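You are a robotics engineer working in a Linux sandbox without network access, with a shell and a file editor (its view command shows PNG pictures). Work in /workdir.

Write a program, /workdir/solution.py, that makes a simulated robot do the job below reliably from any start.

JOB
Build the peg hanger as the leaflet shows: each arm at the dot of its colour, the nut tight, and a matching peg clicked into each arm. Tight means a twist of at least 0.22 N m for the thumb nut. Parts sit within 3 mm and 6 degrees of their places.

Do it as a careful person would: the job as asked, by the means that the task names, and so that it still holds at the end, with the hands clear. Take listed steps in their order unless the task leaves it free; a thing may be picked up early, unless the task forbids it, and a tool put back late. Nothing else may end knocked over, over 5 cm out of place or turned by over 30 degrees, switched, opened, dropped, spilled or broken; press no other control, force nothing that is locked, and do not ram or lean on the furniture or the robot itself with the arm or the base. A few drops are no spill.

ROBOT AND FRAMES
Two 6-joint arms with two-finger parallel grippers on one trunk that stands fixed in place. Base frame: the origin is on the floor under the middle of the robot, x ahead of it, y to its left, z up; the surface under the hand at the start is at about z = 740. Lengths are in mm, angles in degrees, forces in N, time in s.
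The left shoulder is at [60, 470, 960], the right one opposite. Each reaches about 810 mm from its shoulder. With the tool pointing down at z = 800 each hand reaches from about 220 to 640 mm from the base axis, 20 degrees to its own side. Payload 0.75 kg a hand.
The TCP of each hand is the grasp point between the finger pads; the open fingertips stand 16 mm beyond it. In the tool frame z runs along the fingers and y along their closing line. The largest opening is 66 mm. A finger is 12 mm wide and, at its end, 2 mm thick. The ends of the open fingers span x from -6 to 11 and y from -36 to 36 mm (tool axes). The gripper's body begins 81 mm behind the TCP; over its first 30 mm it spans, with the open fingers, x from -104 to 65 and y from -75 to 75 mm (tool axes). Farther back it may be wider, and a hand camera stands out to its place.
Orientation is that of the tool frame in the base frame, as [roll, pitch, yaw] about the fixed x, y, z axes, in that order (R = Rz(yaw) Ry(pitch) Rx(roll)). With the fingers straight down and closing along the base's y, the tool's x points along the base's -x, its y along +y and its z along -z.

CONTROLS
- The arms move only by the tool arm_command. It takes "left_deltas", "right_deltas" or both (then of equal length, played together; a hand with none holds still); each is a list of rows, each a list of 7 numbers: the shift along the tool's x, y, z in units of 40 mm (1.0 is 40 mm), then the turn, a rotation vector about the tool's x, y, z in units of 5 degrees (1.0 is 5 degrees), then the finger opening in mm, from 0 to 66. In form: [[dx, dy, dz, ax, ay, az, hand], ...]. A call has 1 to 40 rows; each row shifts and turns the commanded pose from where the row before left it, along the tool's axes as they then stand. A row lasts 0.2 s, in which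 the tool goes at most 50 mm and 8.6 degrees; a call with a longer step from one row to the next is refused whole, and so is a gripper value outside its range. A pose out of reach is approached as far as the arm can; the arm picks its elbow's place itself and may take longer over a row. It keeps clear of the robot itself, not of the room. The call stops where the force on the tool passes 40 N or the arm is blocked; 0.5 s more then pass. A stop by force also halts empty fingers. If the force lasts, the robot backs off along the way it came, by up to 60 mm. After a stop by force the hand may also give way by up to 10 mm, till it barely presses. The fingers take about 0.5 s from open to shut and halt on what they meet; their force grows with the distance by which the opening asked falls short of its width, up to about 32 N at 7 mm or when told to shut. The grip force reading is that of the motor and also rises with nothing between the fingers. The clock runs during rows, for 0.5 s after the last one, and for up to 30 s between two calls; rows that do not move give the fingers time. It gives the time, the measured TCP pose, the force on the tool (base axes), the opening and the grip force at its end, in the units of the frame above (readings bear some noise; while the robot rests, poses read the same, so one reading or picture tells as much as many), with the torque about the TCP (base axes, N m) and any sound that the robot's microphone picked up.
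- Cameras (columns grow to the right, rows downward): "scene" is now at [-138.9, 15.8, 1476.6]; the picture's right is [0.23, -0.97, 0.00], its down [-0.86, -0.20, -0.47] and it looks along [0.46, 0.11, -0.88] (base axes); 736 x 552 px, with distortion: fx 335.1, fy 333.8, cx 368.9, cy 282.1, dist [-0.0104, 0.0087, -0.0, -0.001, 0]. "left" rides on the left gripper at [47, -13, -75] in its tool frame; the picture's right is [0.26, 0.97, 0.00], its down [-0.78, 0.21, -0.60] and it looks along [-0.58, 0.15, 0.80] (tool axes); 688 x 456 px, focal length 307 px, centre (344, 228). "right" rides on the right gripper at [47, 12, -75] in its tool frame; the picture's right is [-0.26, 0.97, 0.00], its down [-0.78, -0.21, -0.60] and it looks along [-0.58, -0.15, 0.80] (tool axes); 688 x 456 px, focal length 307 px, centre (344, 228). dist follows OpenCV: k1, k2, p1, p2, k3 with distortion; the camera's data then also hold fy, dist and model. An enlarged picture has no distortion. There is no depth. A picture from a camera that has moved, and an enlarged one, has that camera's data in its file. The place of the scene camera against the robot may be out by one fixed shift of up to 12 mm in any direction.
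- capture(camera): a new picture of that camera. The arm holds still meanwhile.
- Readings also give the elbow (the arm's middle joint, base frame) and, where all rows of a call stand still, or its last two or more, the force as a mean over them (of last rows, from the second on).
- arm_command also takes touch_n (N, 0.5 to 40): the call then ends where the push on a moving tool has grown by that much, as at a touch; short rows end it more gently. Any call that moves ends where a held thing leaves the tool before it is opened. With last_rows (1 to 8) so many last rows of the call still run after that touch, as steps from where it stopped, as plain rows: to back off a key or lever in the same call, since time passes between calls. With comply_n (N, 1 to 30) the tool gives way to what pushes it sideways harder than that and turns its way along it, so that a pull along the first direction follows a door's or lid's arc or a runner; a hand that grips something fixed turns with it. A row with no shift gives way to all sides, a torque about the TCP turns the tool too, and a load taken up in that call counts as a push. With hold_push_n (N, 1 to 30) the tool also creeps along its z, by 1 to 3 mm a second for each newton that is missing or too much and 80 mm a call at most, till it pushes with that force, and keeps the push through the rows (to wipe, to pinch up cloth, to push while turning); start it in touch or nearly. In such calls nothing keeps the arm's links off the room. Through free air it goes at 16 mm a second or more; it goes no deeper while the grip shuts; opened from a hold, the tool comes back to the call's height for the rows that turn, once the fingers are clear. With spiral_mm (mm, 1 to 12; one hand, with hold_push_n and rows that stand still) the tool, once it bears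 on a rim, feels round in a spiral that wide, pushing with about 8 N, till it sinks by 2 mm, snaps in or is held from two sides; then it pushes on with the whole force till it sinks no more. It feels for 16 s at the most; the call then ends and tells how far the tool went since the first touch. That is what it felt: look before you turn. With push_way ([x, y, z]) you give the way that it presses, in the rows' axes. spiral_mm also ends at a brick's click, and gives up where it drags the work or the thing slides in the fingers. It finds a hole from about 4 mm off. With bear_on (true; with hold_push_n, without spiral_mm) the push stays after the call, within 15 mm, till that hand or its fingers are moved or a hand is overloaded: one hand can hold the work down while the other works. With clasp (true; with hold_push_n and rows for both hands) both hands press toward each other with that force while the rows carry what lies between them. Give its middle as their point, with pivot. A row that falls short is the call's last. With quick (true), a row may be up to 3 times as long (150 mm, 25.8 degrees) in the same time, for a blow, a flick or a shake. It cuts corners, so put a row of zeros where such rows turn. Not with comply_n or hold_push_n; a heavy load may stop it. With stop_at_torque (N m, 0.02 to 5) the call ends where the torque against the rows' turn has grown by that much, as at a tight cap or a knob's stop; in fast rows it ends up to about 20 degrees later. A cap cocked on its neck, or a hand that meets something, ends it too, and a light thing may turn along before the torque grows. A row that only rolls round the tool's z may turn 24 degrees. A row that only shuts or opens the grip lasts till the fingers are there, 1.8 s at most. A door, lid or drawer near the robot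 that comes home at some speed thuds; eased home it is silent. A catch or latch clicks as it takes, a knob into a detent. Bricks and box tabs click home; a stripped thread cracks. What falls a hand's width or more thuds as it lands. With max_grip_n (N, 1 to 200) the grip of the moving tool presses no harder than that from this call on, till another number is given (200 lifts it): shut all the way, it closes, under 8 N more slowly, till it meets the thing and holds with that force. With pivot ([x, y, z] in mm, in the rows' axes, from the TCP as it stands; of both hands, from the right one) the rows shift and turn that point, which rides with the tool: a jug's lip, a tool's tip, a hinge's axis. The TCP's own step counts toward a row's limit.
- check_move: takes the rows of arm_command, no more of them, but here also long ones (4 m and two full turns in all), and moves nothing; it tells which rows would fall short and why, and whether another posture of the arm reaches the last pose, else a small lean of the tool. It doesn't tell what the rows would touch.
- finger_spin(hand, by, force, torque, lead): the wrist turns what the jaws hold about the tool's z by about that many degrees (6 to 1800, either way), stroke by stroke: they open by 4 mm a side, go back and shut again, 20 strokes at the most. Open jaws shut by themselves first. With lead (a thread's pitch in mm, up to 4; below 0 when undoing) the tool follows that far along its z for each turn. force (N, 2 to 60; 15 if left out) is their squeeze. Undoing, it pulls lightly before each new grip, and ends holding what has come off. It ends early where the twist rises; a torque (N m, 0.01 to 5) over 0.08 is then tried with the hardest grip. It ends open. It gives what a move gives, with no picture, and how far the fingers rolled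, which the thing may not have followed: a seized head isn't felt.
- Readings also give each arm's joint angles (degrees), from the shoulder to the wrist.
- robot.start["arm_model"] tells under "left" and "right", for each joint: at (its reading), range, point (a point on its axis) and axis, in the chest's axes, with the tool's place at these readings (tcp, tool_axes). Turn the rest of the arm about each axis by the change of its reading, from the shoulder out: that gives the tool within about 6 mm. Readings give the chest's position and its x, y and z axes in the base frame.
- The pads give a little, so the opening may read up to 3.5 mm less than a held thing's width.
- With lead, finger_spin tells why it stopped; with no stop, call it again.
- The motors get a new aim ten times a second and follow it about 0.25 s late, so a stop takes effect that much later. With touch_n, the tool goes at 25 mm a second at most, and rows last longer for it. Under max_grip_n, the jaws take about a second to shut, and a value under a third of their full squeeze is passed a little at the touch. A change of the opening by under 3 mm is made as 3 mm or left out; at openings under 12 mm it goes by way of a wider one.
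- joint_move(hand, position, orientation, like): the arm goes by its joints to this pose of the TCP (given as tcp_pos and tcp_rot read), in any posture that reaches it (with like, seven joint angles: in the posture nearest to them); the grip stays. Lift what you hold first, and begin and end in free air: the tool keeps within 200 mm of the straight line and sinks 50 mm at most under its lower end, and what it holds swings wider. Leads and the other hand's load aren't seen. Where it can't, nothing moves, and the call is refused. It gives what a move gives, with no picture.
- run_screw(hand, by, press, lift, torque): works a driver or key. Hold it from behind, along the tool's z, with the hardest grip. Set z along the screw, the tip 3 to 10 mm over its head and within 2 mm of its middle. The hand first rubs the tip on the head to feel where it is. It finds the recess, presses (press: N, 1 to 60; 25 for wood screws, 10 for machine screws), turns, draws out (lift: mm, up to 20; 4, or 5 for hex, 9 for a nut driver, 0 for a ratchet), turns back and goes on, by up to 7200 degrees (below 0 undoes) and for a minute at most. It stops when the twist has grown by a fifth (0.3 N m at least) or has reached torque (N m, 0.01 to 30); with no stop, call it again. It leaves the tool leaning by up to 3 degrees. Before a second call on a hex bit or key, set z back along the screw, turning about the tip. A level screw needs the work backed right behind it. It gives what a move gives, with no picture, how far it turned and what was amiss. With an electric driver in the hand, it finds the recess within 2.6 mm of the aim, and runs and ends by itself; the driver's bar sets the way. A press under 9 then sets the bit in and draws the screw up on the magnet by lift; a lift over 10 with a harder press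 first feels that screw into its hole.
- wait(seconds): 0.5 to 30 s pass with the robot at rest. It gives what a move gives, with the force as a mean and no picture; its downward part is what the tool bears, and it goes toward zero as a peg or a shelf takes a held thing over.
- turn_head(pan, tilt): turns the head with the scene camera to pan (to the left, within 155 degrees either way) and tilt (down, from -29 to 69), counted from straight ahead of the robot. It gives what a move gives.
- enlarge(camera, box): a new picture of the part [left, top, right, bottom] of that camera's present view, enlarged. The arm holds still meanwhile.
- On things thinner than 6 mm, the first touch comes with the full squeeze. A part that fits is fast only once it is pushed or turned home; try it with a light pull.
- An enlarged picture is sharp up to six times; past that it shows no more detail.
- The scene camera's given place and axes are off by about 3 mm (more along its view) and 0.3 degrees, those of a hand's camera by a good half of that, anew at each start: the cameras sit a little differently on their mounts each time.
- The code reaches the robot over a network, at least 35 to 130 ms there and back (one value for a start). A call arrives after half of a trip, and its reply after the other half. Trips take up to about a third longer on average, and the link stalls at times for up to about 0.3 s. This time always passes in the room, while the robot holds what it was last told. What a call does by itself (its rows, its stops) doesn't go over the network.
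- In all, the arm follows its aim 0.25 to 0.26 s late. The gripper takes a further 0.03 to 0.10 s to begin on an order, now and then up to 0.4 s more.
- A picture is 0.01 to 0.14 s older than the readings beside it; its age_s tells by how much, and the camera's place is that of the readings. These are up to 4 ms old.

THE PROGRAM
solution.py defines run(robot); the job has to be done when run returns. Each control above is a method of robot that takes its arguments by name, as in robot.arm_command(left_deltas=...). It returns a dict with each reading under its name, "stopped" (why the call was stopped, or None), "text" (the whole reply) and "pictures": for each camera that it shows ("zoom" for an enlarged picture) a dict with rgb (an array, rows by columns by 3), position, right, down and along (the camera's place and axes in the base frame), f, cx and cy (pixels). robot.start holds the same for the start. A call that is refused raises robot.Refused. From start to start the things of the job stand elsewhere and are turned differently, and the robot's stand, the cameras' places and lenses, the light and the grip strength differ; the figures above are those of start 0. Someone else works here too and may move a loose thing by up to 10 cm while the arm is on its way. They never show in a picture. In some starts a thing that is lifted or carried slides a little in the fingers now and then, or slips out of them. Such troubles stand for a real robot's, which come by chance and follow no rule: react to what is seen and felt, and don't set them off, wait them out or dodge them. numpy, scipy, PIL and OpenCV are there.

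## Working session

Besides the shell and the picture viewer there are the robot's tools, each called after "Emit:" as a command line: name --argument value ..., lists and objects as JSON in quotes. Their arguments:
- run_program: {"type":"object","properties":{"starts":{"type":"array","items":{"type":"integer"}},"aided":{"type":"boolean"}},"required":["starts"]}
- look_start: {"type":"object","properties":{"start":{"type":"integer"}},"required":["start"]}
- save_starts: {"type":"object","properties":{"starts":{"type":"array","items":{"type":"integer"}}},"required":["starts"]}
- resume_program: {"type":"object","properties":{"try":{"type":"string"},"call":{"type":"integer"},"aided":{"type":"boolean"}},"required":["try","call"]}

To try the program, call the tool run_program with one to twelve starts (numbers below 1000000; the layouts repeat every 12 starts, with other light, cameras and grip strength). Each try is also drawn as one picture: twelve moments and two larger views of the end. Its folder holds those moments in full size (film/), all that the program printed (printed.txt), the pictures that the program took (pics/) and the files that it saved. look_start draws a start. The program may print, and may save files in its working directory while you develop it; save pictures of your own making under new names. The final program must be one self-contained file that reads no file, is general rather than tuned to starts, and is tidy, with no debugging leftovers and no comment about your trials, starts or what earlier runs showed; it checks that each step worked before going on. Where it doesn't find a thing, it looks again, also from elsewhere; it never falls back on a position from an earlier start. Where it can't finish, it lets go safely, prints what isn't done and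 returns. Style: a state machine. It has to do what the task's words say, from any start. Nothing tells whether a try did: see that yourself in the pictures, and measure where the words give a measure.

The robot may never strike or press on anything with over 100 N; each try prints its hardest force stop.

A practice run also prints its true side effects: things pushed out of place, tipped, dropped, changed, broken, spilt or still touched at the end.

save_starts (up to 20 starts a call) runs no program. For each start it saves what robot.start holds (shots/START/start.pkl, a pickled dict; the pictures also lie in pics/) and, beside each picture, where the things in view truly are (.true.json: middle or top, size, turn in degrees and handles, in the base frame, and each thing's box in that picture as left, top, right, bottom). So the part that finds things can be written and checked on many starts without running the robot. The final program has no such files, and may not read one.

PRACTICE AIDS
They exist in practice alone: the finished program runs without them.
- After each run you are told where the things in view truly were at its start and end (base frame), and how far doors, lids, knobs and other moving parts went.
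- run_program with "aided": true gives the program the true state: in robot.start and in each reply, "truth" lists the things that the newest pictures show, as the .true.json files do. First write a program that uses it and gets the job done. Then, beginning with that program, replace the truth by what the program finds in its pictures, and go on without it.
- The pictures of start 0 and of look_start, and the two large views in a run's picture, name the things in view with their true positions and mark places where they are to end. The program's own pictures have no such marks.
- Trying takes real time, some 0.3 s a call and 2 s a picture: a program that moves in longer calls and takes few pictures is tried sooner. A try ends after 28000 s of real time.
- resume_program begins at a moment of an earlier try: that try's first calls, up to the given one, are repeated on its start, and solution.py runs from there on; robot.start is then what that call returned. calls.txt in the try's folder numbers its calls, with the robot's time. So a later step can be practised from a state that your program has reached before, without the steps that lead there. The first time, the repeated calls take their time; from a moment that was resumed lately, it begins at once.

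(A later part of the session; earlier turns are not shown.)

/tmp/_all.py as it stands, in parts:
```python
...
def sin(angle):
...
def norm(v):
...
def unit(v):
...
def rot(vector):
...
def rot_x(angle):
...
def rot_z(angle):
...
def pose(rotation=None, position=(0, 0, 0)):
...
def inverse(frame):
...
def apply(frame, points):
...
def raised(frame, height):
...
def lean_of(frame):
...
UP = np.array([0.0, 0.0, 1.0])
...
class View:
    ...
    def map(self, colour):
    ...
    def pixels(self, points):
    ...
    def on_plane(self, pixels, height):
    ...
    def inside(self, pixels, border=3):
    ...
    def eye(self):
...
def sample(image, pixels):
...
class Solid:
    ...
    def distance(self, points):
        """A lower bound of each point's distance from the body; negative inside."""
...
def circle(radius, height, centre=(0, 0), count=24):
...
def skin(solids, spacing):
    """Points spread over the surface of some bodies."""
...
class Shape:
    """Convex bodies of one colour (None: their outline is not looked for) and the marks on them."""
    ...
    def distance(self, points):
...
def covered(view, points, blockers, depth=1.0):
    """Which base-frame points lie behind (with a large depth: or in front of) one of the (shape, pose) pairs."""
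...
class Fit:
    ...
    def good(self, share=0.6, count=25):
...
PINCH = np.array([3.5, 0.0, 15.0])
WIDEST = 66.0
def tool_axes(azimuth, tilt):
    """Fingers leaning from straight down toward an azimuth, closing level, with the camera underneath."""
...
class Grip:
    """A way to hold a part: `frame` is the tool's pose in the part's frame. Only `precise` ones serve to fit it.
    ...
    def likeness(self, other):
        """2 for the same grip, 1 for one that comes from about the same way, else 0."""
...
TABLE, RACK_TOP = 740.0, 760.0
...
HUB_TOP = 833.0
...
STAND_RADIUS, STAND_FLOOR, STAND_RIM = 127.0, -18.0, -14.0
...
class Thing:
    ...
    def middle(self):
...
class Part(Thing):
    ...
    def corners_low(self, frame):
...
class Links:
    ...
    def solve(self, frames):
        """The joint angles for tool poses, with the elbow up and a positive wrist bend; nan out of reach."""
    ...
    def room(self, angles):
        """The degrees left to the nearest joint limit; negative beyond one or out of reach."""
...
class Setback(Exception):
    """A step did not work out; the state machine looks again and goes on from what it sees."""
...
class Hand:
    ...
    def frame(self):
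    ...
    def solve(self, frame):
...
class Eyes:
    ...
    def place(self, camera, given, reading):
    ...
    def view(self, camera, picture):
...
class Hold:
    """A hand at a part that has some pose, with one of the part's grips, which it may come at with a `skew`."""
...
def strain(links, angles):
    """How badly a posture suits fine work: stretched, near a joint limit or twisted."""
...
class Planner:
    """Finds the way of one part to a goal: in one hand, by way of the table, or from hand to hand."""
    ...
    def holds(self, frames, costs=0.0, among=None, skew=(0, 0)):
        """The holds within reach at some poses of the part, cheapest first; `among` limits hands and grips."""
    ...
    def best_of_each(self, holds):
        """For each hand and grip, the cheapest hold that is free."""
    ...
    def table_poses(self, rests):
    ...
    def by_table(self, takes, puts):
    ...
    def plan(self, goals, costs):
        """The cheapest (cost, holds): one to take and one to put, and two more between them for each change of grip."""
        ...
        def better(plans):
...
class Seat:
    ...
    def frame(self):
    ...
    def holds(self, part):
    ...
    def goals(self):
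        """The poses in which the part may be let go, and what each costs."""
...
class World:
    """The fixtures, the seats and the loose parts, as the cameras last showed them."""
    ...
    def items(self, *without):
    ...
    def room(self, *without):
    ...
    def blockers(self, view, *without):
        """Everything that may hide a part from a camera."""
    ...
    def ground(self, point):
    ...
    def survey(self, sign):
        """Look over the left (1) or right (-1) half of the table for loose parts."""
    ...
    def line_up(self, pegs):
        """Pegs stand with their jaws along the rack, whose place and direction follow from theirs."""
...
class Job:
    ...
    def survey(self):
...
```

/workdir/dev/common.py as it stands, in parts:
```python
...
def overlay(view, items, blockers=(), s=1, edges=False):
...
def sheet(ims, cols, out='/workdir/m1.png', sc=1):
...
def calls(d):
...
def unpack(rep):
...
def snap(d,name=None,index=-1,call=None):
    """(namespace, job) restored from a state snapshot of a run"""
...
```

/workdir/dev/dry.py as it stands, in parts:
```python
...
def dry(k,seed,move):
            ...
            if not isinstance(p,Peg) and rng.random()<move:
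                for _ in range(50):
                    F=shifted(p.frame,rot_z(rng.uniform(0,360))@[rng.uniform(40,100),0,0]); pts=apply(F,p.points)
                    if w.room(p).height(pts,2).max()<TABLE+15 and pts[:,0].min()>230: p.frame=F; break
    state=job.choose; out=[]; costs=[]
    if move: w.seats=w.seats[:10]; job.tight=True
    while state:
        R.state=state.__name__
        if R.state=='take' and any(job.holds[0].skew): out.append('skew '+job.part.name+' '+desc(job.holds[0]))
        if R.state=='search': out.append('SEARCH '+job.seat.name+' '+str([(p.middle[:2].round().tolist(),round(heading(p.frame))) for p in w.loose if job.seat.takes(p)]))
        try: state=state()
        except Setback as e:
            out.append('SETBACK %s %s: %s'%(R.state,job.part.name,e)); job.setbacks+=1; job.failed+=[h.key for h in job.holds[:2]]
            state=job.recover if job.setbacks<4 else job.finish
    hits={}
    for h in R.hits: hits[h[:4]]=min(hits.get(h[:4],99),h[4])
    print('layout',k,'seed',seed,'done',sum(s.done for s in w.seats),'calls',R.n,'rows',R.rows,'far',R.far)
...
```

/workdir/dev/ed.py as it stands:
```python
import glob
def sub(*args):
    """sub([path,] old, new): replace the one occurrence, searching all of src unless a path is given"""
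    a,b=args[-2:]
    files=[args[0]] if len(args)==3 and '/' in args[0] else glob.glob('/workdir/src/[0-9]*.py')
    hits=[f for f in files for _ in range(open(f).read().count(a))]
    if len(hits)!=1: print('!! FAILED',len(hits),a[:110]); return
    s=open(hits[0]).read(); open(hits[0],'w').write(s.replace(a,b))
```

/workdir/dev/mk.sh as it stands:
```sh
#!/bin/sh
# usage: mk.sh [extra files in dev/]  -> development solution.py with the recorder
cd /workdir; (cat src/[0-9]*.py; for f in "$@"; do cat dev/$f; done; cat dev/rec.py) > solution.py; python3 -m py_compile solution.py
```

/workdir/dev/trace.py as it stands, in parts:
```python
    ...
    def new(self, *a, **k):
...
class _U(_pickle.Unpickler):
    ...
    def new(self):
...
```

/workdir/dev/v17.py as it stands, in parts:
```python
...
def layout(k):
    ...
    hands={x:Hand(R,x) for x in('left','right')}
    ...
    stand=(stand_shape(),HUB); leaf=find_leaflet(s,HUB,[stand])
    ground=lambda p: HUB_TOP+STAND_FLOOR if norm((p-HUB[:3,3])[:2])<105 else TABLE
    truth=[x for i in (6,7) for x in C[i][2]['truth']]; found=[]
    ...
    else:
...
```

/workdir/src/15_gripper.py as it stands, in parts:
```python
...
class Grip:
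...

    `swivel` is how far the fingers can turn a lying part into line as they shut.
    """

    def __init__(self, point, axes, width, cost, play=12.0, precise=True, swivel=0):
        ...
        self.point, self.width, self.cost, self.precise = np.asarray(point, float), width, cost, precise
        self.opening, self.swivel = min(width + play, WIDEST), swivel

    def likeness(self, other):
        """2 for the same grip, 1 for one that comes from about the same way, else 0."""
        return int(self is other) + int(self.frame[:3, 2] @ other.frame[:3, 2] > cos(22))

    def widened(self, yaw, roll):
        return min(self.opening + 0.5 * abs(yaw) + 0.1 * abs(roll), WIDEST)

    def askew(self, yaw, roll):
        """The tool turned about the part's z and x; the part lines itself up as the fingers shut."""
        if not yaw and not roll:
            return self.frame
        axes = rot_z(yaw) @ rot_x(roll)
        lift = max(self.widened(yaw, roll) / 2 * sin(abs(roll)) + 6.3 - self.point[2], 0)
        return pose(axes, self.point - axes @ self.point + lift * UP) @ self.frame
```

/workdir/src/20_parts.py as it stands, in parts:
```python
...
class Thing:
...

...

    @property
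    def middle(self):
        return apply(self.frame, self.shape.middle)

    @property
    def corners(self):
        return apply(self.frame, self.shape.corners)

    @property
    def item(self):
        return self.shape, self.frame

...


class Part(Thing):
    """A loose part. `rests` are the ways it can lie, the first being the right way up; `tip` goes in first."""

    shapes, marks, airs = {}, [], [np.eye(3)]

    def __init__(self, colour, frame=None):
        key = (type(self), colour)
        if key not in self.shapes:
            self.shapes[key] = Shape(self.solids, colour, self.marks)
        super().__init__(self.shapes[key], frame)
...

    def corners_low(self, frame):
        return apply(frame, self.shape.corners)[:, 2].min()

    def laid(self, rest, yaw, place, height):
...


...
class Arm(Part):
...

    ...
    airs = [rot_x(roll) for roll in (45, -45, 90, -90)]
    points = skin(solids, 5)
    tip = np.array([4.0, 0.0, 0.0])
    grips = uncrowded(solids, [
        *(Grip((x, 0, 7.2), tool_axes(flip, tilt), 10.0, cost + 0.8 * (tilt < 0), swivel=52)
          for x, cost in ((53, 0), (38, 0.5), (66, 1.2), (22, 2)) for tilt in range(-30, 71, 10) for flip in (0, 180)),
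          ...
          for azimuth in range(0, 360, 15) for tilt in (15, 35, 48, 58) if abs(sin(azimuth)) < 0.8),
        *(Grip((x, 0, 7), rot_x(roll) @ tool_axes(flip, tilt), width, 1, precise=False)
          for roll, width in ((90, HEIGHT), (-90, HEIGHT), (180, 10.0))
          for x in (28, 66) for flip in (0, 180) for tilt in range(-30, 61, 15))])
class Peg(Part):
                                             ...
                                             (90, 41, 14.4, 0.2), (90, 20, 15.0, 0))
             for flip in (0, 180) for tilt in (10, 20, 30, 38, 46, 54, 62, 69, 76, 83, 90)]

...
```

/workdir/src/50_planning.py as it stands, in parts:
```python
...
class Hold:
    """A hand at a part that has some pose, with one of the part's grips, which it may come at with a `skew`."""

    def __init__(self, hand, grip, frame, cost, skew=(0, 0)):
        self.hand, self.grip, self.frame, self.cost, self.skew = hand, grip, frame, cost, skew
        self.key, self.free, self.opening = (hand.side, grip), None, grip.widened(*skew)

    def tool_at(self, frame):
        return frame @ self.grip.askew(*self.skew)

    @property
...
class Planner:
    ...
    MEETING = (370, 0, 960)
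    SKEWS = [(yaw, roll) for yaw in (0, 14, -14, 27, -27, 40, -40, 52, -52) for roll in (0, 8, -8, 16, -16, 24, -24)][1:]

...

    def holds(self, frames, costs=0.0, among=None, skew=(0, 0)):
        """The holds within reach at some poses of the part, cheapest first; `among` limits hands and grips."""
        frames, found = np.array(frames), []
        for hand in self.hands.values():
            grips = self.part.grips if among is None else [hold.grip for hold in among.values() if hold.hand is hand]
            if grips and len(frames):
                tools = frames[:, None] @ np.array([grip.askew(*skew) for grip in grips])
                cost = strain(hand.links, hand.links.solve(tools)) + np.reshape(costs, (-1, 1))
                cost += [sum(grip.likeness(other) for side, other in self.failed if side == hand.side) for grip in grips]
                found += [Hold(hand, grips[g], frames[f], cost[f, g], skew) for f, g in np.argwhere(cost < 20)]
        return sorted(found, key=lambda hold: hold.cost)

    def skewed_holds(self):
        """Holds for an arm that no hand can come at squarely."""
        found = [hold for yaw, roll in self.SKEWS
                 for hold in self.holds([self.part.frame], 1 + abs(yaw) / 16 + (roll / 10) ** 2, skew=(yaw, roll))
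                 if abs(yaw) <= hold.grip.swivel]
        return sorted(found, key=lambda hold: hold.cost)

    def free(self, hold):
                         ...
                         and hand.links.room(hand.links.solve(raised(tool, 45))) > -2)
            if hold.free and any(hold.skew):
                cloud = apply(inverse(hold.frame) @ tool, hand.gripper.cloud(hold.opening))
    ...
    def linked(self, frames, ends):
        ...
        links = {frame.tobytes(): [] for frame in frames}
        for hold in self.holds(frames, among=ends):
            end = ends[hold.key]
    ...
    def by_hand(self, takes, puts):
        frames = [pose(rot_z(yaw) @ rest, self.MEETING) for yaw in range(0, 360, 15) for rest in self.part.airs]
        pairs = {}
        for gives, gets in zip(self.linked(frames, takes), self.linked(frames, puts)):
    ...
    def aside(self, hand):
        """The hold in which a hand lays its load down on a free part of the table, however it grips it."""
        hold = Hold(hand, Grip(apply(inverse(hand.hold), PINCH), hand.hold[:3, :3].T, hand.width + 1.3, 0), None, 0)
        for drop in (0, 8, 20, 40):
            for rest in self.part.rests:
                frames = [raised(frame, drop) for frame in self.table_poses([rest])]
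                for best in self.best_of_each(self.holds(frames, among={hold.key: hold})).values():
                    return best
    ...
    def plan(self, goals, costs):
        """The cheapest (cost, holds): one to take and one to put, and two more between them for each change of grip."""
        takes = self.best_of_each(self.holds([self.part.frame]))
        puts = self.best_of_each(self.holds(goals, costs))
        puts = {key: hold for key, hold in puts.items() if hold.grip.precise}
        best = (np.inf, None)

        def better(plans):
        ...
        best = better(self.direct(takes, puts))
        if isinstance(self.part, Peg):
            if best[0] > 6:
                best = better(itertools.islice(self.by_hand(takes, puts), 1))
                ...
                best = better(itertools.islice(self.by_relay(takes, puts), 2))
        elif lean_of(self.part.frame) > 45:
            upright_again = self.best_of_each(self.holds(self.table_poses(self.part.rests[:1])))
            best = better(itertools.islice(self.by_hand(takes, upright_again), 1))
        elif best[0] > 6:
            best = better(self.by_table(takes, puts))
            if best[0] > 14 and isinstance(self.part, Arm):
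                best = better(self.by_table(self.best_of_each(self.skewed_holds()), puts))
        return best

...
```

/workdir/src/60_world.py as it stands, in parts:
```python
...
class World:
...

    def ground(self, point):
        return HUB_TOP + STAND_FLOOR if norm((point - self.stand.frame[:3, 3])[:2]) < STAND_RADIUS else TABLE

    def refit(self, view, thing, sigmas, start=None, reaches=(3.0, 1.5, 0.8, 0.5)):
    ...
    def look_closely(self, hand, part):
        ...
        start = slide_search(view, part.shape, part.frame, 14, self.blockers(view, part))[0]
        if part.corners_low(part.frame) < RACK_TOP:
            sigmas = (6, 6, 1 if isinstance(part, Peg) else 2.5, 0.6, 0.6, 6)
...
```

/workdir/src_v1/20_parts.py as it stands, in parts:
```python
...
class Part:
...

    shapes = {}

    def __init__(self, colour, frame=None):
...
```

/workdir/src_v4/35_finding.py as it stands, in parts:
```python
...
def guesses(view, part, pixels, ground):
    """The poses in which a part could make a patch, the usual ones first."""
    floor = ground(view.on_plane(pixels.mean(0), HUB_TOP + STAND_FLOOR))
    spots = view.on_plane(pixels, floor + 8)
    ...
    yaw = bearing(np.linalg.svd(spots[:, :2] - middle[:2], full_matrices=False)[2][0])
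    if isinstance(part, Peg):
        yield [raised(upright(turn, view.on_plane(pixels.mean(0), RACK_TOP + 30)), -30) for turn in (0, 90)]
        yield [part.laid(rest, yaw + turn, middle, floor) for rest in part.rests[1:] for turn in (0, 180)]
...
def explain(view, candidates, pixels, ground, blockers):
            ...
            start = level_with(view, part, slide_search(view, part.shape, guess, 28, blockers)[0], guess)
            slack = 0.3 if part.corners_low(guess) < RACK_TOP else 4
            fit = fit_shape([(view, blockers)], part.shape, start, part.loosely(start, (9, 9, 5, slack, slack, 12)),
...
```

```bash
cd /workdir; rm -rf src_v4; cp -r src src_v4; cd dev; cat > e.py <<'EOF'
from ed import sub
# ---- the hole of the socket tells which way up an arm lies
sub('''    def laid(self, rest, yaw, place, height):
''','''    def belied(self, view, frame, blockers):
        """Whether a picture rules out a pose that the outline alone would allow."""
        return False

    def laid(self, rest, yaw, place, height):
''')
sub('''          for x in (28, 66) for flip in (0, 180) for tilt in range(-30, 61, 15))])
''','''          for x in (28, 66) for flip in (0, 180) for tilt in range(-30, 61, 15))])

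    def belied(self, view, frame, blockers):
        """The socket shows a dark hole from above and none from below."""
        for height, side in ((self.SOCKET[2], 1), (0, -1)):
            rings = apply(frame, [circle(radius, height, self.SOCKET[:2], 8) for radius in (0.8, 2.2, 7, 11)])
            facing = side * unit(view.eye - rings[0, 0]) @ frame[:3, 2] > 0.55
            if facing and view.inside(view.pixels(rings)).all() and not covered(view, np.vstack(rings), blockers).any():
                light = sample(view.rgb, view.pixels(rings)).sum(-1)
                return (np.percentile(light[:2], 25) < 0.8 * np.median(light[2])) != (side > 0)
        return False
''')
sub("            if score > best_score:\n", "            if score > best_score and not part.belied(view, fit.frame, blockers):\n")
sub('''        if not fit.good(0.55):
            raise Setback(f"the {part.name} is not where it was")
''','''        if not fit.good(0.55):
            raise Setback(f"the {part.name} is not where it was")
        if part.belied(view, fit.frame, self.blockers(view, part)):
            part.frame = part.flipped(fit.frame)
            raise Setback(f"the {part.name} lies the other way up")
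''') if False else None
EOF
python3 e.py; cat > z4.py <<'EOF'
"""replay the surveys after the drops with the present code"""
from common import *
import replay
ims=[]
for a in sys.argv[1:]:
    run,c=a.split(':'); c=int(c); C=calls(glob.glob('/workdir/runs/'+run+'*')[0])
    ns,job,l=snap(run,'survey',call=c); w=job.world; ns['VERBOSE']=0; ns['QUIET'][0]=1
    v=ns['View'](list(unpack(C[c][2])['pictures'].values())[0]); v.camera='scene'; v.call=c; v.frame=job.eyes.place('scene',v.frame,None)
    job.eyes.zoom=lambda *a: v; before=list(w.loose)
    import io,contextlib
    with contextlib.redirect_stdout(io.StringIO()): w.survey(1)
    print(a,'lost',[p.name for p in before if p not in w.loose],'new',[(p.name,p.middle.round().tolist(),p.frame[2,:3].round(2).tolist()) for p in w.loose if p not in before])
    im=overlay(v,[p.item for p in w.loose],s=2); new=[p for p in w.loose if p not in before]
    at=v.pixels(new[0].middle if new else (w.rack or w.hub).middle)*2; x,y=np.clip(at-[260,200],0,np.array(im.shape[1::-1])-[520,400]).astype(int)
    ims.append(im[y:y+400,x:x+520])
sheet(ims,3)
EOF
sh mk.sh trace.py; python3 z4.py 033_start4:44 033_start5:44 033_start5:57 033_start3:47 033_start6:44 033_start3:194 033_start6:183 033_start6:131 033_start5:251
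```

```text
033_start4:44 lost [] new [('green arm', [534.0, 268.0, 748.0], [0.05, 0.0, -1.0])]
033_start5:44 lost [] new [('green arm', [425.0, 98.0, 824.0], [0.0, -1.0, 0.01])]
033_start5:57 lost ['green arm'] new [('green arm', [389.0, 52.0, 748.0], [0.05, 0.0, -1.0])]
033_start3:47 lost [] new [('green arm', [274.0, 267.0, 749.0], [-0.0, 0.0, 1.0])]
033_start6:44 lost [] new []
033_start3:194 lost [] new []
033_start6:183 lost [] new []
033_start6:131 lost ['blue peg'] new [('blue peg', [622.0, -314.0, 749.0], [0.0, -1.0, 0.04])]
033_start5:251 lost [] new [('red peg', [492.0, 53.0, 823.0], [-1.0, 0.0, -0.03])]
```

```bash
cd /workdir/dev; cat > e.py <<'EOF'
from ed import sub
# ---- parts that lie on the rack
sub('''    def ground(self, point):
        return HUB_TOP + STAND_FLOOR if norm((point - self.stand.frame[:3, 3])[:2]) < STAND_RADIUS else TABLE
''','''    def ground(self, view, pixel):
        """The height of the surface on which a part seen at a pixel would lie."""
        for thing, height in ((self.stand, HUB_TOP + STAND_FLOOR), (self.rack, RACK_TOP)):
            if thing and thing.shape.distance(apply(inverse(thing.frame), view.on_plane(pixel, height + 6) - 11 * UP)) < 0:
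                return height
        return TABLE
''')
sub("floor = ground(view.on_plane(pixels.mean(0), HUB_TOP + STAND_FLOOR))", "floor = ground(view, pixels.mean(0))")
sub("slack = 0.3 if part.corners_low(guess) < RACK_TOP else 4", "slack = 0.3 if part.settled(guess) else 4")
sub("if part.corners_low(part.frame) < RACK_TOP:", "if part.settled(part.frame):")
sub('''    def corners_low(self, frame):
        return apply(frame, self.shape.corners)[:, 2].min()
''','''    @property
    def toppled(self):
        return lean_of(self.frame) > 45

    def bottom(self, frame):
        return apply(frame, self.shape.corners)[:, 2].min()

    def settled(self, frame):
        """Whether it lies on the table or stands in the rack, so that its height and lean are known."""
        return self.bottom(frame) < RACK_TOP - 4
''')
# ---- skewed grips in any attitude
sub('''
    def widened(self, yaw, roll):
        return min(self.opening + 0.5 * abs(yaw) + 0.1 * abs(roll), WIDEST)

    def askew(self, yaw, roll):
        """The tool turned about the part's z and x; the part lines itself up as the fingers shut."""
        if not yaw and not roll:
            return self.frame
        axes = rot_z(yaw) @ rot_x(roll)
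        lift = max(self.widened(yaw, roll) / 2 * sin(abs(roll)) + 6.3 - self.point[2], 0)
        return pose(axes, self.point - axes @ self.point + lift * UP) @ self.frame
''','')
sub('''    """A hand at a part that has some pose, with one of the part's grips, which it may come at with a `skew`."""

    def __init__(self, hand, grip, frame, cost, skew=(0, 0)):
        self.hand, self.grip, self.frame, self.cost, self.skew = hand, grip, frame, cost, skew
        self.key, self.free, self.opening = (hand.side, grip), None, grip.widened(*skew)

    def tool_at(self, frame):
        return frame @ self.grip.askew(*self.skew)
''','''    """A hand at a part that has some pose. It comes at the part as `approach` has it and ends up with `grip`."""

    def __init__(self, hand, approach, frame, cost):
        self.hand, self.approach, self.frame, self.cost = hand, approach, frame, cost
        self.grip, self.opening, self.free = approach.square, approach.opening, None
        self.key = hand.side, self.grip

    def tool_at(self, frame):
        return frame @ self.approach.frame
''')
sub('''        self.opening, self.swivel = min(width + play, WIDEST), swivel
''','''        self.opening, self.swivel, self.square = min(width + play, WIDEST), swivel, self
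''')
sub('''    `swivel` is how far the fingers can turn a lying part into line as they shut.
''','''    `swivel` is how far the fingers can turn a lying part into line as they shut, ending in the grip `square`.
''')
sub('''    def belied(self, view, frame, blockers):
        """Whether a picture rules''','''    def askew(self, grip, yaw, roll):
        """A grip turned about the vertical and the lying part's length, and raised so that both fingers clear the ground."""
        skewed, point = copy.copy(grip), apply(self.frame, grip.point)
        skewed.opening = min(grip.opening + 0.5 * abs(yaw) + 0.1 * abs(roll), WIDEST)
        axes = rot_z(yaw) @ rot(roll * self.frame[:3, :3] @ self.lengthwise)
        lift = max(self.bottom(self.frame) + 6.3 + skewed.opening / 2 * sin(abs(roll)) - point[2], 0)
        skewed.frame = inverse(self.frame) @ pose(axes, point - axes @ point + lift * UP) @ self.frame @ grip.frame
        return skewed

    def belied(self, view, frame, blockers):
        """Whether a picture rules''')
sub('''    def holds(self, frames, costs=0.0, among=None, skew=(0, 0)):
        """The holds within reach at some poses of the part, cheapest first; `among` limits hands and grips."""
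        frames, found = np.array(frames), []
        for hand in self.hands.values():
            grips = self.part.grips if among is None else [hold.grip for hold in among.values() if hold.hand is hand]
            if grips and len(frames):
                tools = frames[:, None] @ np.array([grip.askew(*skew) for grip in grips])
                cost = strain(hand.links, hand.links.solve(tools)) + np.reshape(costs, (-1, 1))
                cost += [sum(grip.likeness(other) for side, other in self.failed if side == hand.side) for grip in grips]
                found += [Hold(hand, grips[g], frames[f], cost[f, g], skew) for f, g in np.argwhere(cost < 20)]
        return sorted(found, key=lambda hold: hold.cost)

    def skewed_holds(self):
        """Holds for an arm that no hand can come at squarely."""
        found = [hold for yaw, roll in self.SKEWS
                 for hold in self.holds([self.part.frame], 1 + abs(yaw) / 16 + (roll / 10) ** 2, skew=(yaw, roll))
                 if abs(yaw) <= hold.grip.swivel]
        return sorted(found, key=lambda hold: hold.cost)
''','''    def holds(self, frames, keys, costs=0.0):
        """The holds within reach at some poses of the part, for some (side, grip) pairs, cheapest first."""
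        frames, found = np.array(frames), []
        for hand in self.hands.values():
            grips = [grip for side, grip in keys if side == hand.side]
            if grips and len(frames):
                tools = frames[:, None] @ np.array([grip.frame for grip in grips])
                cost = strain(hand.links, hand.links.solve(tools)) + np.reshape(costs, (-1, 1))
                cost += [sum(grip.likeness(other) for side, other in self.failed if side == hand.side) for grip in grips]
                found += [Hold(hand, grips[g], frames[f], cost[f, g]) for f, g in np.argwhere(cost < 20)]
        return sorted(found, key=lambda hold: hold.cost)

    def either_hand(self, grips):
        return list(itertools.product(self.hands, grips))

    def takes(self, skews):
        """The best free holds that pick the part up where it is, with the fingers closing about level."""
        part, found = self.part, []
        grips = [grip for grip in part.grips if abs(part.frame[2, :3] @ grip.frame[:3, 1]) < 0.5]
        for yaw, roll in skews:
            turned = [part.askew(grip, yaw, roll) for grip in grips if abs(yaw) <= grip.swivel] if yaw or roll else grips
            found += self.holds([part.frame], self.either_hand(turned), bool(yaw or roll) + abs(yaw) / 16 + (roll / 10) ** 2)
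        return self.best_of_each(sorted(found, key=lambda hold: hold.cost))
''')
sub("for roll in (0, 8, -8, 16, -16, 24, -24)][1:]", "for roll in (0, 8, -8, 16, -16, 24, -24)]")
sub("if hold.free and any(hold.skew):", "if hold.free and hold.approach is not hold.grip:")
sub("for hold in self.holds(frames, among=ends):", "for hold in self.holds(frames, ends):")
sub("self.best_of_each(self.holds(frames, among={hold.key: hold})).values()", "self.best_of_each(self.holds(frames, [(hand.side, grip)])).values()")
sub("        hold = Hold(hand, Grip(apply(inverse(hand.hold), PINCH), hand.hold[:3, :3].T, hand.width + 1.3, 0), None, 0)\n",
    "        grip = Grip(apply(inverse(hand.hold), PINCH), hand.hold[:3, :3].T, hand.width + 1.3, 0)\n")
sub("return int(self is other) + int(", "return int(self.square is other) + int(")
sub('''        takes = self.best_of_each(self.holds([self.part.frame]))
        puts = self.best_of_each(self.holds(goals, costs))
        puts = {key: hold for key, hold in puts.items() if hold.grip.precise}
        best = (np.inf, None)
''','''        part, best = self.part, (np.inf, None)
        takes = self.takes(self.SKEWS[:None if part.toppled else 1])
        puts = self.best_of_each(self.holds(goals, self.either_hand(grip for grip in part.grips if grip.precise), costs))
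''')
sub('''        if isinstance(self.part, Peg):
            if best[0] > 6:''','''        if isinstance(part, Peg):
            if best[0] > 6:''')
sub('''        elif lean_of(self.part.frame) > 45:
            upright_again = self.best_of_each(self.holds(self.table_poses(self.part.rests[:1])))
''','''        elif part.toppled:
            upright_again = self.best_of_each(self.holds(self.table_poses(part.rests[:1]), self.either_hand(part.grips)))
''')
sub('''            if best[0] > 14 and isinstance(self.part, Arm):
                best = better(self.by_table(self.best_of_each(self.skewed_holds()), puts))
''','''            if best[0] > 14 and isinstance(part, Arm):
                best = better(self.by_table(self.takes(self.SKEWS), puts))
''')
sub('''        frames = [pose(rot_z(yaw) @ rest, self.MEETING) for yaw in range(0, 360, 15) for rest in self.part.airs]
''','''        attitudes = self.part.airs if self.part.toppled else self.part.rests[:1]
        frames = [pose(rot_z(yaw) @ attitude, self.MEETING) for yaw in range(0, 360, 15) for attitude in attitudes]
''')
sub('''    shapes, marks, airs = {}, [], [np.eye(3)]
''','''    shapes = {}
''')
sub("Shape(self.solids, colour, self.marks)", "Shape(self.solids, colour)")
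sub('''    """A loose part. `rests` are the ways it can lie, the first being the right way up; `tip` goes in first."""
''','''    """A loose part. `rests` are the ways it can lie, the first being the right way up; `tip` goes in first.

    One that has toppled changes hands in one of the attitudes `airs`.
    """
''')
sub('''    tip = np.array([4.0, 0.0, 0.0])
''','''    tip, lengthwise = np.array([4.0, 0.0, 0.0]), np.array([1.0, 0.0, 0.0])
''')
sub('''        *(Grip((x, 0, 7), rot_x(roll) @ tool_axes(flip, tilt), width, 1, precise=False)
''','''        *(Grip((x, 0, 7), rot_x(roll) @ tool_axes(flip, tilt), width, 1, precise=False, swivel=40)
''')
sub('''    points = skin(solids, 5)
    tip = np.array([0.0, 0.0, -PIN])
    grips = [Grip(rot_z(azimuth + flip) @ (0.8, 0, z), tool_axes(azimuth + flip, tilt), width, cost)
''','''    airs = [rot_z(turn) @ rot_x(lean) @ rot_z(spin) for turn in (0,) for lean, spin in ((0, 0), *itertools.product((35, 70), range(0, 360, 90)))]
    points = skin(solids, 5)
    tip, lengthwise = np.array([0.0, 0.0, -PIN]), UP
    grips = [Grip(rot_z(azimuth + flip) @ (0.8, 0, z), tool_axes(azimuth + flip, tilt), width, cost, precise=tilt <= 90, swivel=40)
''')
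sub("for flip in (0, 180) for tilt in (10, 20, 30, 38, 46, 54, 62, 69, 76, 83, 90)]", "for flip in (0, 180) for tilt in (10, 20, 30, 38, 46, 54, 62, 69, 76, 83, 90, 102, 114, 126, 138)]")
EOF
python3 e.py; sed -i 's/(str(h.skew).replace(. ., ..) if any(h.skew) else ..)/(" skew%d" % norm(unrot(h.approach.frame[:3, :3] @ h.grip.frame[:3, :3].T)) if h.approach is not h.grip else "")/' trace.py; grep -n "skew" trace.py v17.py dry.py | cut -c1-260
sed -i 's/(str(h.skew) if any(h.skew) else ..)/(" skew%d" % norm(unrot(h.approach.frame[:3, :3] @ h.grip.frame[:3, :3].T)) if h.approach is not h.grip else "")/; s/ground=lambda p: HUB_TOP+STAND_FLOOR if norm((p-HUB/ground=lambda v,px: HUB_TOP+STAND_FLOOR if norm((v.on_plane(px,815)-HUB/' v17.py; sed -i 's/any(job.holds\[0\].skew)/job.holds[0].approach is not job.holds[0].grip/' dry.py
(python3 dry.py 0,1,2,3,4,5 0-0 > /tmp/d1.txt 2>&1 &  python3 dry.py 6,7,8,9,10,11 0-0 > /tmp/d2.txt 2>&1; wait); cat /tmp/d1.txt /tmp/d2.txt
```

```text
trace.py:46:    return '%s(%d,%d az%d t%d%s b%d)' % (h.hand.side[0].upper(), h.grip.point[0], h.grip.point[2], bearing(T[:3, 2]), angle_between(T[:3, 2], -UP), '^' if T[2, 0] > 0.01 else '', q[2] - 11.2) + (" skew%d" % norm(unrot(h.approach.frame[:3, :3] @ h.g
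v17.py:6:    return '%s(%d,%d az%d t%d%s b%d w%d c%.1f)'%(h.hand.side[0].upper(),h.grip.point[0],h.grip.point[2],bearing(T[:3,2]),angle_between(T[:3,2],-UP),'^' if T[2,0]>0.01 else '',q[2]-11.2,q[4],h.cost)+(str(h.skew) if any(h.skew) else '')
dry.py:73:        if R.state=='take' and any(job.holds[0].skew): out.append('skew '+job.part.name+' '+desc(job.holds[0]))
layout 0 seed 0 done 18 calls 401 rows 2198 far 0
layout 1 seed 0 done 18 calls 407 rows 2264 far 0
layout 2 seed 0 done 18 calls 397 rows 2147 far 0
     skew green arm L(38,7 az-22 t30 b33 w40 c6.5) skew28
layout 3 seed 0 done 18 calls 411 rows 2201 far 0
layout 4 seed 0 done 18 calls 377 rows 2066 far 0
layout 5 seed 0 done 18 calls 391 rows 2146 far 0
layout 6 seed 0 done 18 calls 400 rows 2180 far 0
layout 7 seed 0 done 18 calls 388 rows 2109 far 0
layout 8 seed 0 done 18 calls 431 rows 2414 far 0
     skew green arm L(53,7 az-37 t40 b45 w29 c5.6) skew40
layout 9 seed 0 done 18 calls 437 rows 2425 far 0
     skew green arm L(53,7 az-71 t30 b44 w48 c5.8) skew40
layout 10 seed 0 done 18 calls 442 rows 2420 far 0
     skew green arm L(53,7 az-14 t31 b38 w37 c5.2) skew28
     skew blue arm L(53,7 az-23 t42 b32 w28 c11.1) skew54
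layout 11 seed 0 done 18 calls 434 rows 2418 far 0
     skew green arm L(66,7 az-4 t30 b38 w41 c5.5) skew28
```

```bash
cd /workdir/dev; cat > z5.py <<'EOF'
"""plans for randomly dropped parts: python3 z5.py KIND LAYOUTS N"""
import time
from common import *
from v17 import layout, desc
kind=globals()[sys.argv[1]]; tally={}
def setup(k,rng,kind):
    hands,hub,cols,fix,found=layout(k+12)
    w=World(None,hands,hub.frame,cols,fix[3]); w.loose=found; w.line_up([p for p in found if isinstance(p,Peg)])
    n=rng.integers(0,8)+(10 if kind is Peg else 0)
    for s in w.seats[:n]:
        c=[p for p in w.loose if s.takes(p)]; p=c[rng.integers(len(c))]; w.loose.remove(p); p.frame=s.frame; s.part=p; s.done=True
    seat=w.seats[n]; c=[p for p in w.loose if seat.takes(p)]; part=c[rng.integers(len(c))]; room=w.room(part)
    goal=seat.frame[:3,3] if rng.random()<.6 else np.array([370,0,0]); home=part.middle
    for _ in range(999):
        at=home+(goal-home)*rng.uniform(0,1)**2+rng.normal(0,40,3); h=room.height(at[None])[0]-1
        floor=815 if norm((at-hub.frame[:3,3])[:2])<127 and rng.random()<.85 else 760 if abs(h-758)<1 else TABLE
        rest=rng.integers(1 if kind is Peg else 0,len(part.rests)); F=part.laid(part.rests[rest],rng.uniform(0,360),at,floor); pts=apply(F,part.points)
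        if all(sh.distance(apply(inverse(f),raised(np.eye(4),0)[:3,3]+pts+[0,0,4.2*(floor==815)+.3])).min()>0 for sh,f in w.items(part)) and at[0]>220 and (floor!=TABLE or norm((at-hub.frame[:3,3])[:2])>120): break
    part.frame=F; return hands,w,seat,part,floor,rest
if __name__=='__main__':
  for k in map(int,sys.argv[2].split(',')):
    for seed in range(int(sys.argv[3])):
        hands,w,seat,part,floor,rest=setup(k,np.random.default_rng(seed*12+k),kind)
        t=time.time(); P=Planner(hands,w.room(part),part); c,h=P.plan(*seat.goals()); nt=len(P.takes(P.SKEWS)) if not h else -1
        key=(floor,'ok' if h else 'no take' if not nt else 'no way on'); tally[key]=tally.get(key,0)+1
        if len(sys.argv)>4: print(k,seed,floor,rest,part.middle[:2].round(),'%.1f %.1fs'%(c,time.time()-t),nt,' '.join(map(desc,h or [])),flush=True)
  print(sorted(tally.items()))
EOF
(timeout 550 python3 z5.py Peg 0,1,2,3,4,5,6,7,8,9,10,11 4 v > /tmp/d1.txt 2>&1 & timeout 550 python3 z5.py Arm 0,1,2,3,4,5,6,7,8,9,10,11 4 v > /tmp/d2.txt 2>&1; wait); cut -c1-190 /tmp/d1.txt; cut -c1-100 /tmp/d2.txt
```

```text
0 0 760 2 [ 572. -115.] 7.4 0.4s -1 R(0,32 az86 t45^ b52 w52 c3.9) skew27 R(0,32 az75 t45 b83 w28 c3.5)
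0 1 740.0 2 [ 507. -107.] 8.6 0.4s -1 R(0,32 az28 t22^ b71 w31 c4.4) skew15 R(0,32 az67 t76 b58 w40 c4.3)
0 2 815 2 [576. -46.] 22.5 1.3s -1 R(0,20 az66 t24^ b24 w63 c14.9) skew46 R(0,20 az120 t54 b57 w74 c1.1) L(0,50 az-59 t44 b88 w27 c0.1) L(0,50 az0 t9 b53 w71 c0.6)
0 3 740.0 1 [ 513. -131.] 6.0 0.2s -1 R(0,20 az-21 t9^ b51 w60 c4.0) skew27 R(0,20 az90 t83 b78 w58 c2.0)
1 0 760 2 [ 581. -215.] 7.4 0.4s -1 R(0,20 az9 t22 b68 w35 c0.3) R(0,20 az59 t44 b79 w26 c0.1) L(0,41 az-98 t71 b86 w59 c0.9) L(0,41 az-89 t19 b52 w61 c0.6)
1 1 740.0 1 [ 539. -232.] 6.7 0.3s -1 R(0,20 az-62 t11^ b56 w62 c2.6) skew14 R(0,20 az15 t75 b57 w53 c4.2)
1 2 740.0 1 [ 641. -117.] inf 1.0s 0 
1 3 740.0 2 [ 530. -241.] 2.0 0.3s -1 R(0,32 az-141 t1^ b54 w63 c0.2) R(0,32 az90 t90 b72 w78 c1.8)
2 0 760 2 [ 585. -358.] 5.5 0.3s -1 R(0,50 az22 t45^ b106 w18 c2.1) R(0,50 az52 t46 b60 w22 c2.8)
2 1 740.0 2 [ 478. -202.] 8.1 0.4s -1 R(0,32 az7 t23^ b94 w22 c3.1) skew7 R(0,32 az29 t69 b41 w27 c5.0)
2 2 740.0 1 [ 477. -218.] 4.3 0.2s -1 R(0,20 az136 t33^ b57 w76 c0.6) R(0,20 az22 t54 b55 w38 c3.7)
2 3 760 2 [ 540. -256.] 6.4 0.4s -1 R(0,50 az-5 t15^ b83 w37 c1.0) R(0,50 az67 t75 b49 w23 c4.8)
3 0 760 1 [ 550. -281.] 3.1 0.2s -1 R(0,20 az-25 t49^ b88 w42 c2.9) skew14 R(0,20 az44 t38 b66 w27 c0.2)
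3 1 760 2 [ 545. -238.] 4.5 0.3s -1 R(0,32 az101 t45^ b60 w68 c0.8) R(0,32 az127 t45 b60 w81 c3.6)
3 2 740.0 2 [ 464. -187.] 19.8 0.4s -1 R(0,20 az94 t27 b83 w43 c4.8) skew15 R(0,20 az0 t44 b58 w67 c0.9) L(0,41 az-103 t85 b75 w70 c1.2) L(0,41 az-30 t75 b36 w16 c7.5)
3 3 740.0 2 [ 663. -252.] 11.8 0.4s -1 R(0,32 az25 t25^ b50 w37 c7.8) skew23 R(0,32 az119 t83 b64 w94 c4.0)
4 0 760 2 [ 585. -257.] 11.6 0.3s -1 R(0,20 az-95 t8^ b32 w80 c7.0) skew40 R(0,20 az74 t90 b58 w63 c4.4)
4 1 760 2 [ 509. -375.] 6.8 0.4s -1 R(0,50 az-124 t29^ b43 w92 c1.3) R(0,50 az44 t61 b27 w16 c4.9)
4 2 740.0 1 [ 540. -138.] 15.6 0.3s -1 R(0,20 az102 t27 b47 w61 c3.2) skew7 R(0,20 az14 t44 b67 w52 c0.8) L(0,50 az-101 t80 b76 w67 c1.1) L(0,50 az-45 t61 b28 w16 c4.9)
4 3 740.0 2 [372.   2.] 10.7 0.4s -1 R(0,20 az29 t35 b81 w23 c2.7) skew7 R(0,20 az29 t56 b84 w31 c1.1) L(0,41 az-110 t74 b69 w72 c0.9) L(0,41 az-45 t38 b50 w37 c0.5)
5 0 760 1 [ 543. -186.] 3.3 0.2s -1 R(0,41 az54 t33^ b86 w22 c1.3) R(0,41 az44 t54 b44 w18 c1.7)
5 1 760 1 [ 513. -159.] 5.9 0.2s -1 R(0,20 az-88 t4^ b45 w71 c1.1) R(0,20 az67 t83 b49 w41 c4.8)
5 2 760 1 [ 563. -116.] 6.5 0.4s -1 R(0,20 az89 t41^ b51 w53 c3.1) skew13 R(0,20 az29 t45 b73 w26 c3.4)
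5 3 760 2 [ 504. -165.] 5.4 0.3s -1 R(0,32 az83 t29^ b77 w41 c0.9) R(0,32 az59 t62 b47 w21 c4.4)
6 0 740.0 1 [ 462. -211.] 4.2 0.2s -1 R(0,41 az-7 t41^ b102 w34 c2.9) skew14 R(0,41 az89 t46 b86 w40 c1.1)
6 1 815 2 [ 537. -166.] 1.7 0.4s -1 R(0,50 az85 t61^ b78 w59 c1.0) R(0,50 az44 t29 b92 w29 c0.1)
6 2 740.0 1 [ 544. -213.] inf 1.1s 0 
6 3 760 2 [ 586. -310.] 20.2 0.4s -1 R(0,20 az110 t22 b46 w73 c5.1) skew40 R(0,20 az0 t44 b58 w67 c0.9) L(0,41 az-116 t80 b57 w80 c1.0) L(0,41 az-37 t61 b25 w18 c7.8)
7 0 740.0 1 [ 595. -347.] 4.9 0.2s -1 R(0,20 az-70 t25^ b50 w66 c1.0) R(0,20 az23 t62 b60 w37 c3.9)
7 1 760 1 [ 581. -171.] 9.9 0.3s -1 R(0,41 az32 t8 b33 w66 c5.3) skew15 R(0,41 az75 t90 b57 w63 c4.3)
7 2 760 2 [ 536. -211.] 7.2 0.4s -1 R(0,32 az5 t45^ b97 w23 c4.1) skew27 R(0,32 az53 t45 b57 w28 c3.1)
7 3 760 2 [ 546. -307.] 4.6 0.3s -1 R(0,32 az163 t1^ b59 w63 c0.2) R(0,32 az75 t90 b56 w63 c4.4)
8 0 760 2 [ 624. -244.] 12.8 0.3s -1 R(0,20 az26 t8^ b36 w65 c6.7) skew40 R(0,20 az59 t90 b46 w45 c5.8)
8 1 760 2 [ 505. -323.] 4.6 0.3s -1 R(0,50 az42 t45^ b117 w30 c1.2) R(0,50 az44 t45 b78 w13 c2.8)
8 2 740.0 2 [405. -99.] 4.6 0.3s -1 R(0,32 az-65 t8^ b60 w63 c0.5) R(0,32 az-7 t83 b62 w71 c4.1)
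8 3 740.0 1 [423. -31.] 5.6 0.2s -1 R(0,41 az98 t34^ b69 w42 c3.4) skew15 R(0,41 az44 t54 b39 w23 c2.0)
9 0 740.0 2 [422. -23.] 2.3 0.4s -1 L(0,32 az-22 t37^ b69 w29 c1.1) L(0,32 az0 t54 b60 w55 c1.2)
9 1 740.0 1 [348. -52.] 7.4 0.3s -1 L(0,20 az-43 t8 b42 w60 c3.1) skew7 L(0,20 az-82 t90 b64 w72 c4.3)
9 2 760 1 [ 547. -343.] 4.5 0.2s -1 R(0,20 az-172 t4^ b62 w65 c0.1) R(0,20 az22 t83 b58 w48 c4.4)
9 3 740.0 2 [ 472. -128.] 7.1 0.4s -1 R(0,32 az59 t22^ b84 w26 c3.0) skew13 R(0,32 az22 t69 b56 w37 c4.1)
10 0 760 2 [ 553. -200.] 5.7 0.3s -1 R(0,32 az117 t8^ b43 w70 c1.6) R(0,32 az-22 t83 b59 w82 c4.1)
10 1 740.0 1 [ 599. -136.] inf 1.5s 0 
10 2 740.0 1 [ 518. -151.] 14.7 0.2s -1 R(0,41 az100 t19^ b51 w59 c5.1) skew20 R(0,41 az52 t75 b27 w20 c9.3)
10 3 760 1 [ 601. -369.] 5.9 0.2s -1 R(0,20 az136 t4^ b45 w72 c1.1) R(0,20 az67 t83 b48 w50 c4.8)
11 0 740.0 1 [ 606. -132.] inf 1.2s 0 
11 1 740.0 2 [ 648. -125.] inf 0.8s 0 
11 2 740.0 2 [ 531. -210.] 14.8 0.3s -1 R(0,32 az128 t17^ b44 w72 c5.4) skew40 R(0,32 az52 t76 b28 w20 c9.4)
11 3 740.0 2 [ 683. -109.] inf 0.8s 0 
[((740.0, 'no take'), 6), ((740.0, 'ok'), 19), ((760, 'ok'), 21), ((815, 'ok'), 2)]
0 0 740.0 0 [552. 195.] 12.7 0.6s -1 L(38,7 az-74 t23 b62 w45 c7.1) skew23 L(38,7 az59 t0 b92 w43 c0
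0 1 740.0 2 [663. 423.] 7.9 1.0s -1 L(28,7 az-37 t15 b53 w51 c0.5) L(28,7 az-50 t46 b83 w22 c0.7) R(
0 2 815 1 [601. 149.] 7.8 1.1s -1 L(28,7 az-64 t29 b57 w46 c0.6) L(28,7 az-80 t52 b79 w32 c0.5) R(53
0 3 740.0 1 [653. 169.] 10.0 1.0s -1 L(28,7 az-52 t45 b62 w26 c2.7) skew7 L(28,7 az-110 t60 b64 w63 
1 0 740.0 1 [493. 449.] 8.1 0.9s -1 L(28,7 az109 t30^ b69 w72 c0.5) L(28,7 az-35 t52^ b86 w24 c0.8) 
1 1 740.0 3 [515. 239.] 8.2 1.2s -1 L(28,7 az-32 t2 b75 w49 c0.0) L(28,7 az-89 t135 b71 w106 c1.7) R
1 2 740.0 2 [506. 179.] 9.3 0.9s -1 L(66,7 az-136 t0 b55 w62 c0.8) L(66,7 az-105 t45 b83 w52 c0.5) R
1 3 740.0 2 [593. 136.] 17.7 0.8s -1 L(66,7 az-66 t23 b40 w51 c9.2) skew24 L(66,7 az-105 t45 b83 w52
2 0 740.0 3 [563. 221.] 8.8 1.4s -1 L(28,7 az-81 t27 b60 w48 c0.8) L(28,7 az-95 t127^ b87 w107 c1.4)
2 1 740.0 2 [533. 175.] 7.7 0.9s -1 L(28,7 az-10 t15 b72 w40 c0.3) L(28,7 az-35 t46 b77 w34 c0.5) R(
2 2 740.0 0 [405. 118.] 1.1 0.0s -1 L(53,7 az19 t29 b81 w46 c1.1) L(53,7 az-45 t29 b75 w28 c0.0)
2 3 740.0 0 [437. 223.] 7.9 0.1s -1 L(66,7 az-1 t40 b112 w27 c1.8) L(66,7 az-90 t40 b60 w51 c1.0)
3 0 740.0 2 [751. 305.] 17.4 1.1s -1 L(28,7 az-38 t47 b37 w33 c9.5) skew42 L(28,7 az-24 t119^ b81 w9
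3 1 740.0 1 [389.  88.] 8.3 1.1s -1 L(66,7 az-15 t0 b70 w55 c0.2) L(66,7 az-30 t45 b88 w31 c0.6) R(3
3 2 740.0 2 [478. 130.] 8.7 0.7s -1 L(66,7 az-108 t29 b64 w56 c1.0) L(66,7 az-125 t52 b70 w78 c0.7) 
3 3 740.0 0 [425.  82.] 5.0 0.1s -1 L(53,7 az-21 t19 b77 w33 c0.4) L(53,7 az-59 t19 b80 w28 c0.0) R(
4 0 740.0 3 [536. 221.] 8.3 0.9s -1 L(28,7 az-46 t2 b65 w54 c0.1) L(28,7 az-89 t135 b71 w106 c1.7) R
4 1 740.0 0 [573. 169.] 13.8 0.1s -1 L(91,11 az-98 t15 b35 w69 c2.8) L(91,11 az-65 t15 b87 w30 c0.1)
4 2 740.0 3 [572. 398.] 8.5 1.1s -1 L(28,7 az11 t12 b69 w43 c0.2) L(28,7 az-95 t133^ b71 w106 c1.9) 
4 3 740.0 0 [611. 278.] 9.6 0.1s -1 L(53,7 az36 t19 b51 w55 c0.9) L(53,7 az-80 t19 b80 w29 c0.3) R(3
5 0 740.0 2 [476. 249.] 13.3 1.1s -1 L(28,7 az-7 t33^ b109 w16 c6.2) skew16 L(28,7 az-114 t52^ b67 w
5 1 740.0 2 [475. 231.] inf 1.3s 0 
5 2 740.0 2 [299. 363.] 7.9 1.1s -1 L(28,7 az8 t0 b131 w23 c0.5) L(28,7 az-15 t45 b64 w55 c0.5) R(53
5 3 740.0 0 [533. 243.] 15.0 0.6s -1 L(22,7 az-56 t30 b94 w22 c7.6) skew24 L(22,7 az-59 t19 b65 w35 
6 0 740.0 1 [298. 239.] 7.7 0.9s -1 L(28,7 az118 t30^ b80 w75 c0.1) L(28,7 az-35 t52^ b86 w24 c0.8) 
6 1 740.0 2 [469. 197.] 7.7 1.3s -1 L(28,7 az9 t0 b75 w52 c0.3) L(28,7 az-15 t45 b64 w55 c0.5) R(53,
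6 2 740.0 0 [319. 278.] 8.9 0.1s -1 L(53,7 az-140 t0 b115 w31 c0.7) L(53,7 az-100 t0 b102 w38 c0.3) 
6 3 815 2 [563. -89.] 10.6 0.8s -1 R(28,7 az73 t29 b57 w47 c3.3) skew27 R(28,7 az80 t52 b79 w32 c0.5
7 0 740.0 3 [365. 154.] 8.3 1.3s -1 L(28,7 az106 t12^ b80 w60 c0.2) L(28,7 az-95 t133 b70 w106 c1.7)
7 1 740.0 1 [612. 362.] 8.4 0.8s -1 L(66,7 az-67 t14^ b60 w53 c0.9) L(66,7 az-95 t46^ b62 w57 c0.6) 
7 2 740.0 3 [419. 138.] 8.4 1.2s -1 L(28,7 az-7 t2 b79 w47 c0.3) L(28,7 az-89 t135 b71 w106 c1.7) R(
7 3 740.0 1 [417.  76.] 8.6 1.0s -1 L(66,7 az-28 t14^ b80 w35 c1.1) L(66,7 az-95 t46^ b62 w57 c0.6) 
8 0 740.0 1 [398.  10.] 7.6 1.1s -1 R(28,7 az38 t15 b62 w43 c0.2) R(28,7 az50 t46 b83 w22 c0.7) L(53
8 1 740.0 0 [605. 256.] 9.0 0.1s -1 L(53,7 az-110 t0 b29 w75 c4.0) L(53,7 az-120 t0 b65 w57 c0.4) R(
8 2 740.0 1 [444. 255.] 8.0 1.1s -1 L(66,7 az-61 t0 b82 w49 c0.2) L(66,7 az-59 t45 b82 w26 c0.6) R(3
8 3 740.0 1 [792. 405.] 25.8 1.0s -1 L(66,7 az1 t49 b36 w17 c13.5) skew46 L(66,7 az-9 t119^ b92 w106
9 0 740.0 2 [270. 221.] 8.5 1.0s -1 L(66,7 az119 t14^ b97 w54 c0.1) L(66,7 az-129 t46^ b70 w78 c1.4)
9 1 740.0 2 [635. 209.] 10.7 1.0s -1 L(28,7 az12 t30^ b52 w43 c3.6) skew16 L(28,7 az-114 t52^ b67 w6
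9 2 740.0 3 [545. 130.] 10.8 1.4s -1 L(66,7 az-107 t27 b40 w67 c2.2) L(66,7 az-135 t90 b65 w102 c0.9
9 3 740.0 3 [461. 167.] 8.4 1.4s -1 L(28,7 az-32 t12 b74 w40 c0.0) L(28,7 az-95 t133^ b71 w106 c1.9)
10 0 740.0 3 [447. 121.] 8.8 1.5s -1 L(28,7 az-26 t27 b83 w20 c0.8) L(28,7 az-95 t127^ b87 w107 c1.4
10 1 740.0 0 [331. 136.] 5.2 0.2s -1 L(53,7 az18 t0 b88 w45 c0.5) L(53,7 az-120 t0 b65 w57 c0.4) R(5
10 2 740.0 0 [540. 407.] 14.0 0.7s -1 L(3,12 az-36 t49 b115 w38 c3.0) L(3,12 az0 t53 b20 w54 c9.5)
10 3 740.0 3 [613. 132.] 15.0 1.2s -1 L(66,7 az-72 t28 b34 w54 c6.4) skew27 L(66,7 az-135 t90 b65 w1
11 0 740.0 1 [589. 252.] 8.3 1.0s -1 L(28,7 az46 t29 b54 w60 c1.1) L(28,7 az-80 t52 b79 w32 c0.5) R(
11 1 740.0 1 [550. 177.] 8.6 1.0s -1 L(66,7 az-101 t14^ b50 w61 c1.1) L(66,7 az-95 t46^ b62 w57 c0.6
11 2 815 1 [601. 110.] 8.3 1.0s -1 L(28,7 az-68 t29 b47 w51 c1.1) L(28,7 az-80 t52 b79 w32 c0.5) R(5
11 3 815 1 [509.  71.] 9.2 1.0s -1 L(66,7 az4 t14^ b45 w65 c1.7) L(66,7 az-95 t46^ b62 w57 c0.6) R(3
[((740.0, 'no take'), 1), ((740.0, 'ok'), 43), ((815, 'ok'), 4)]
```

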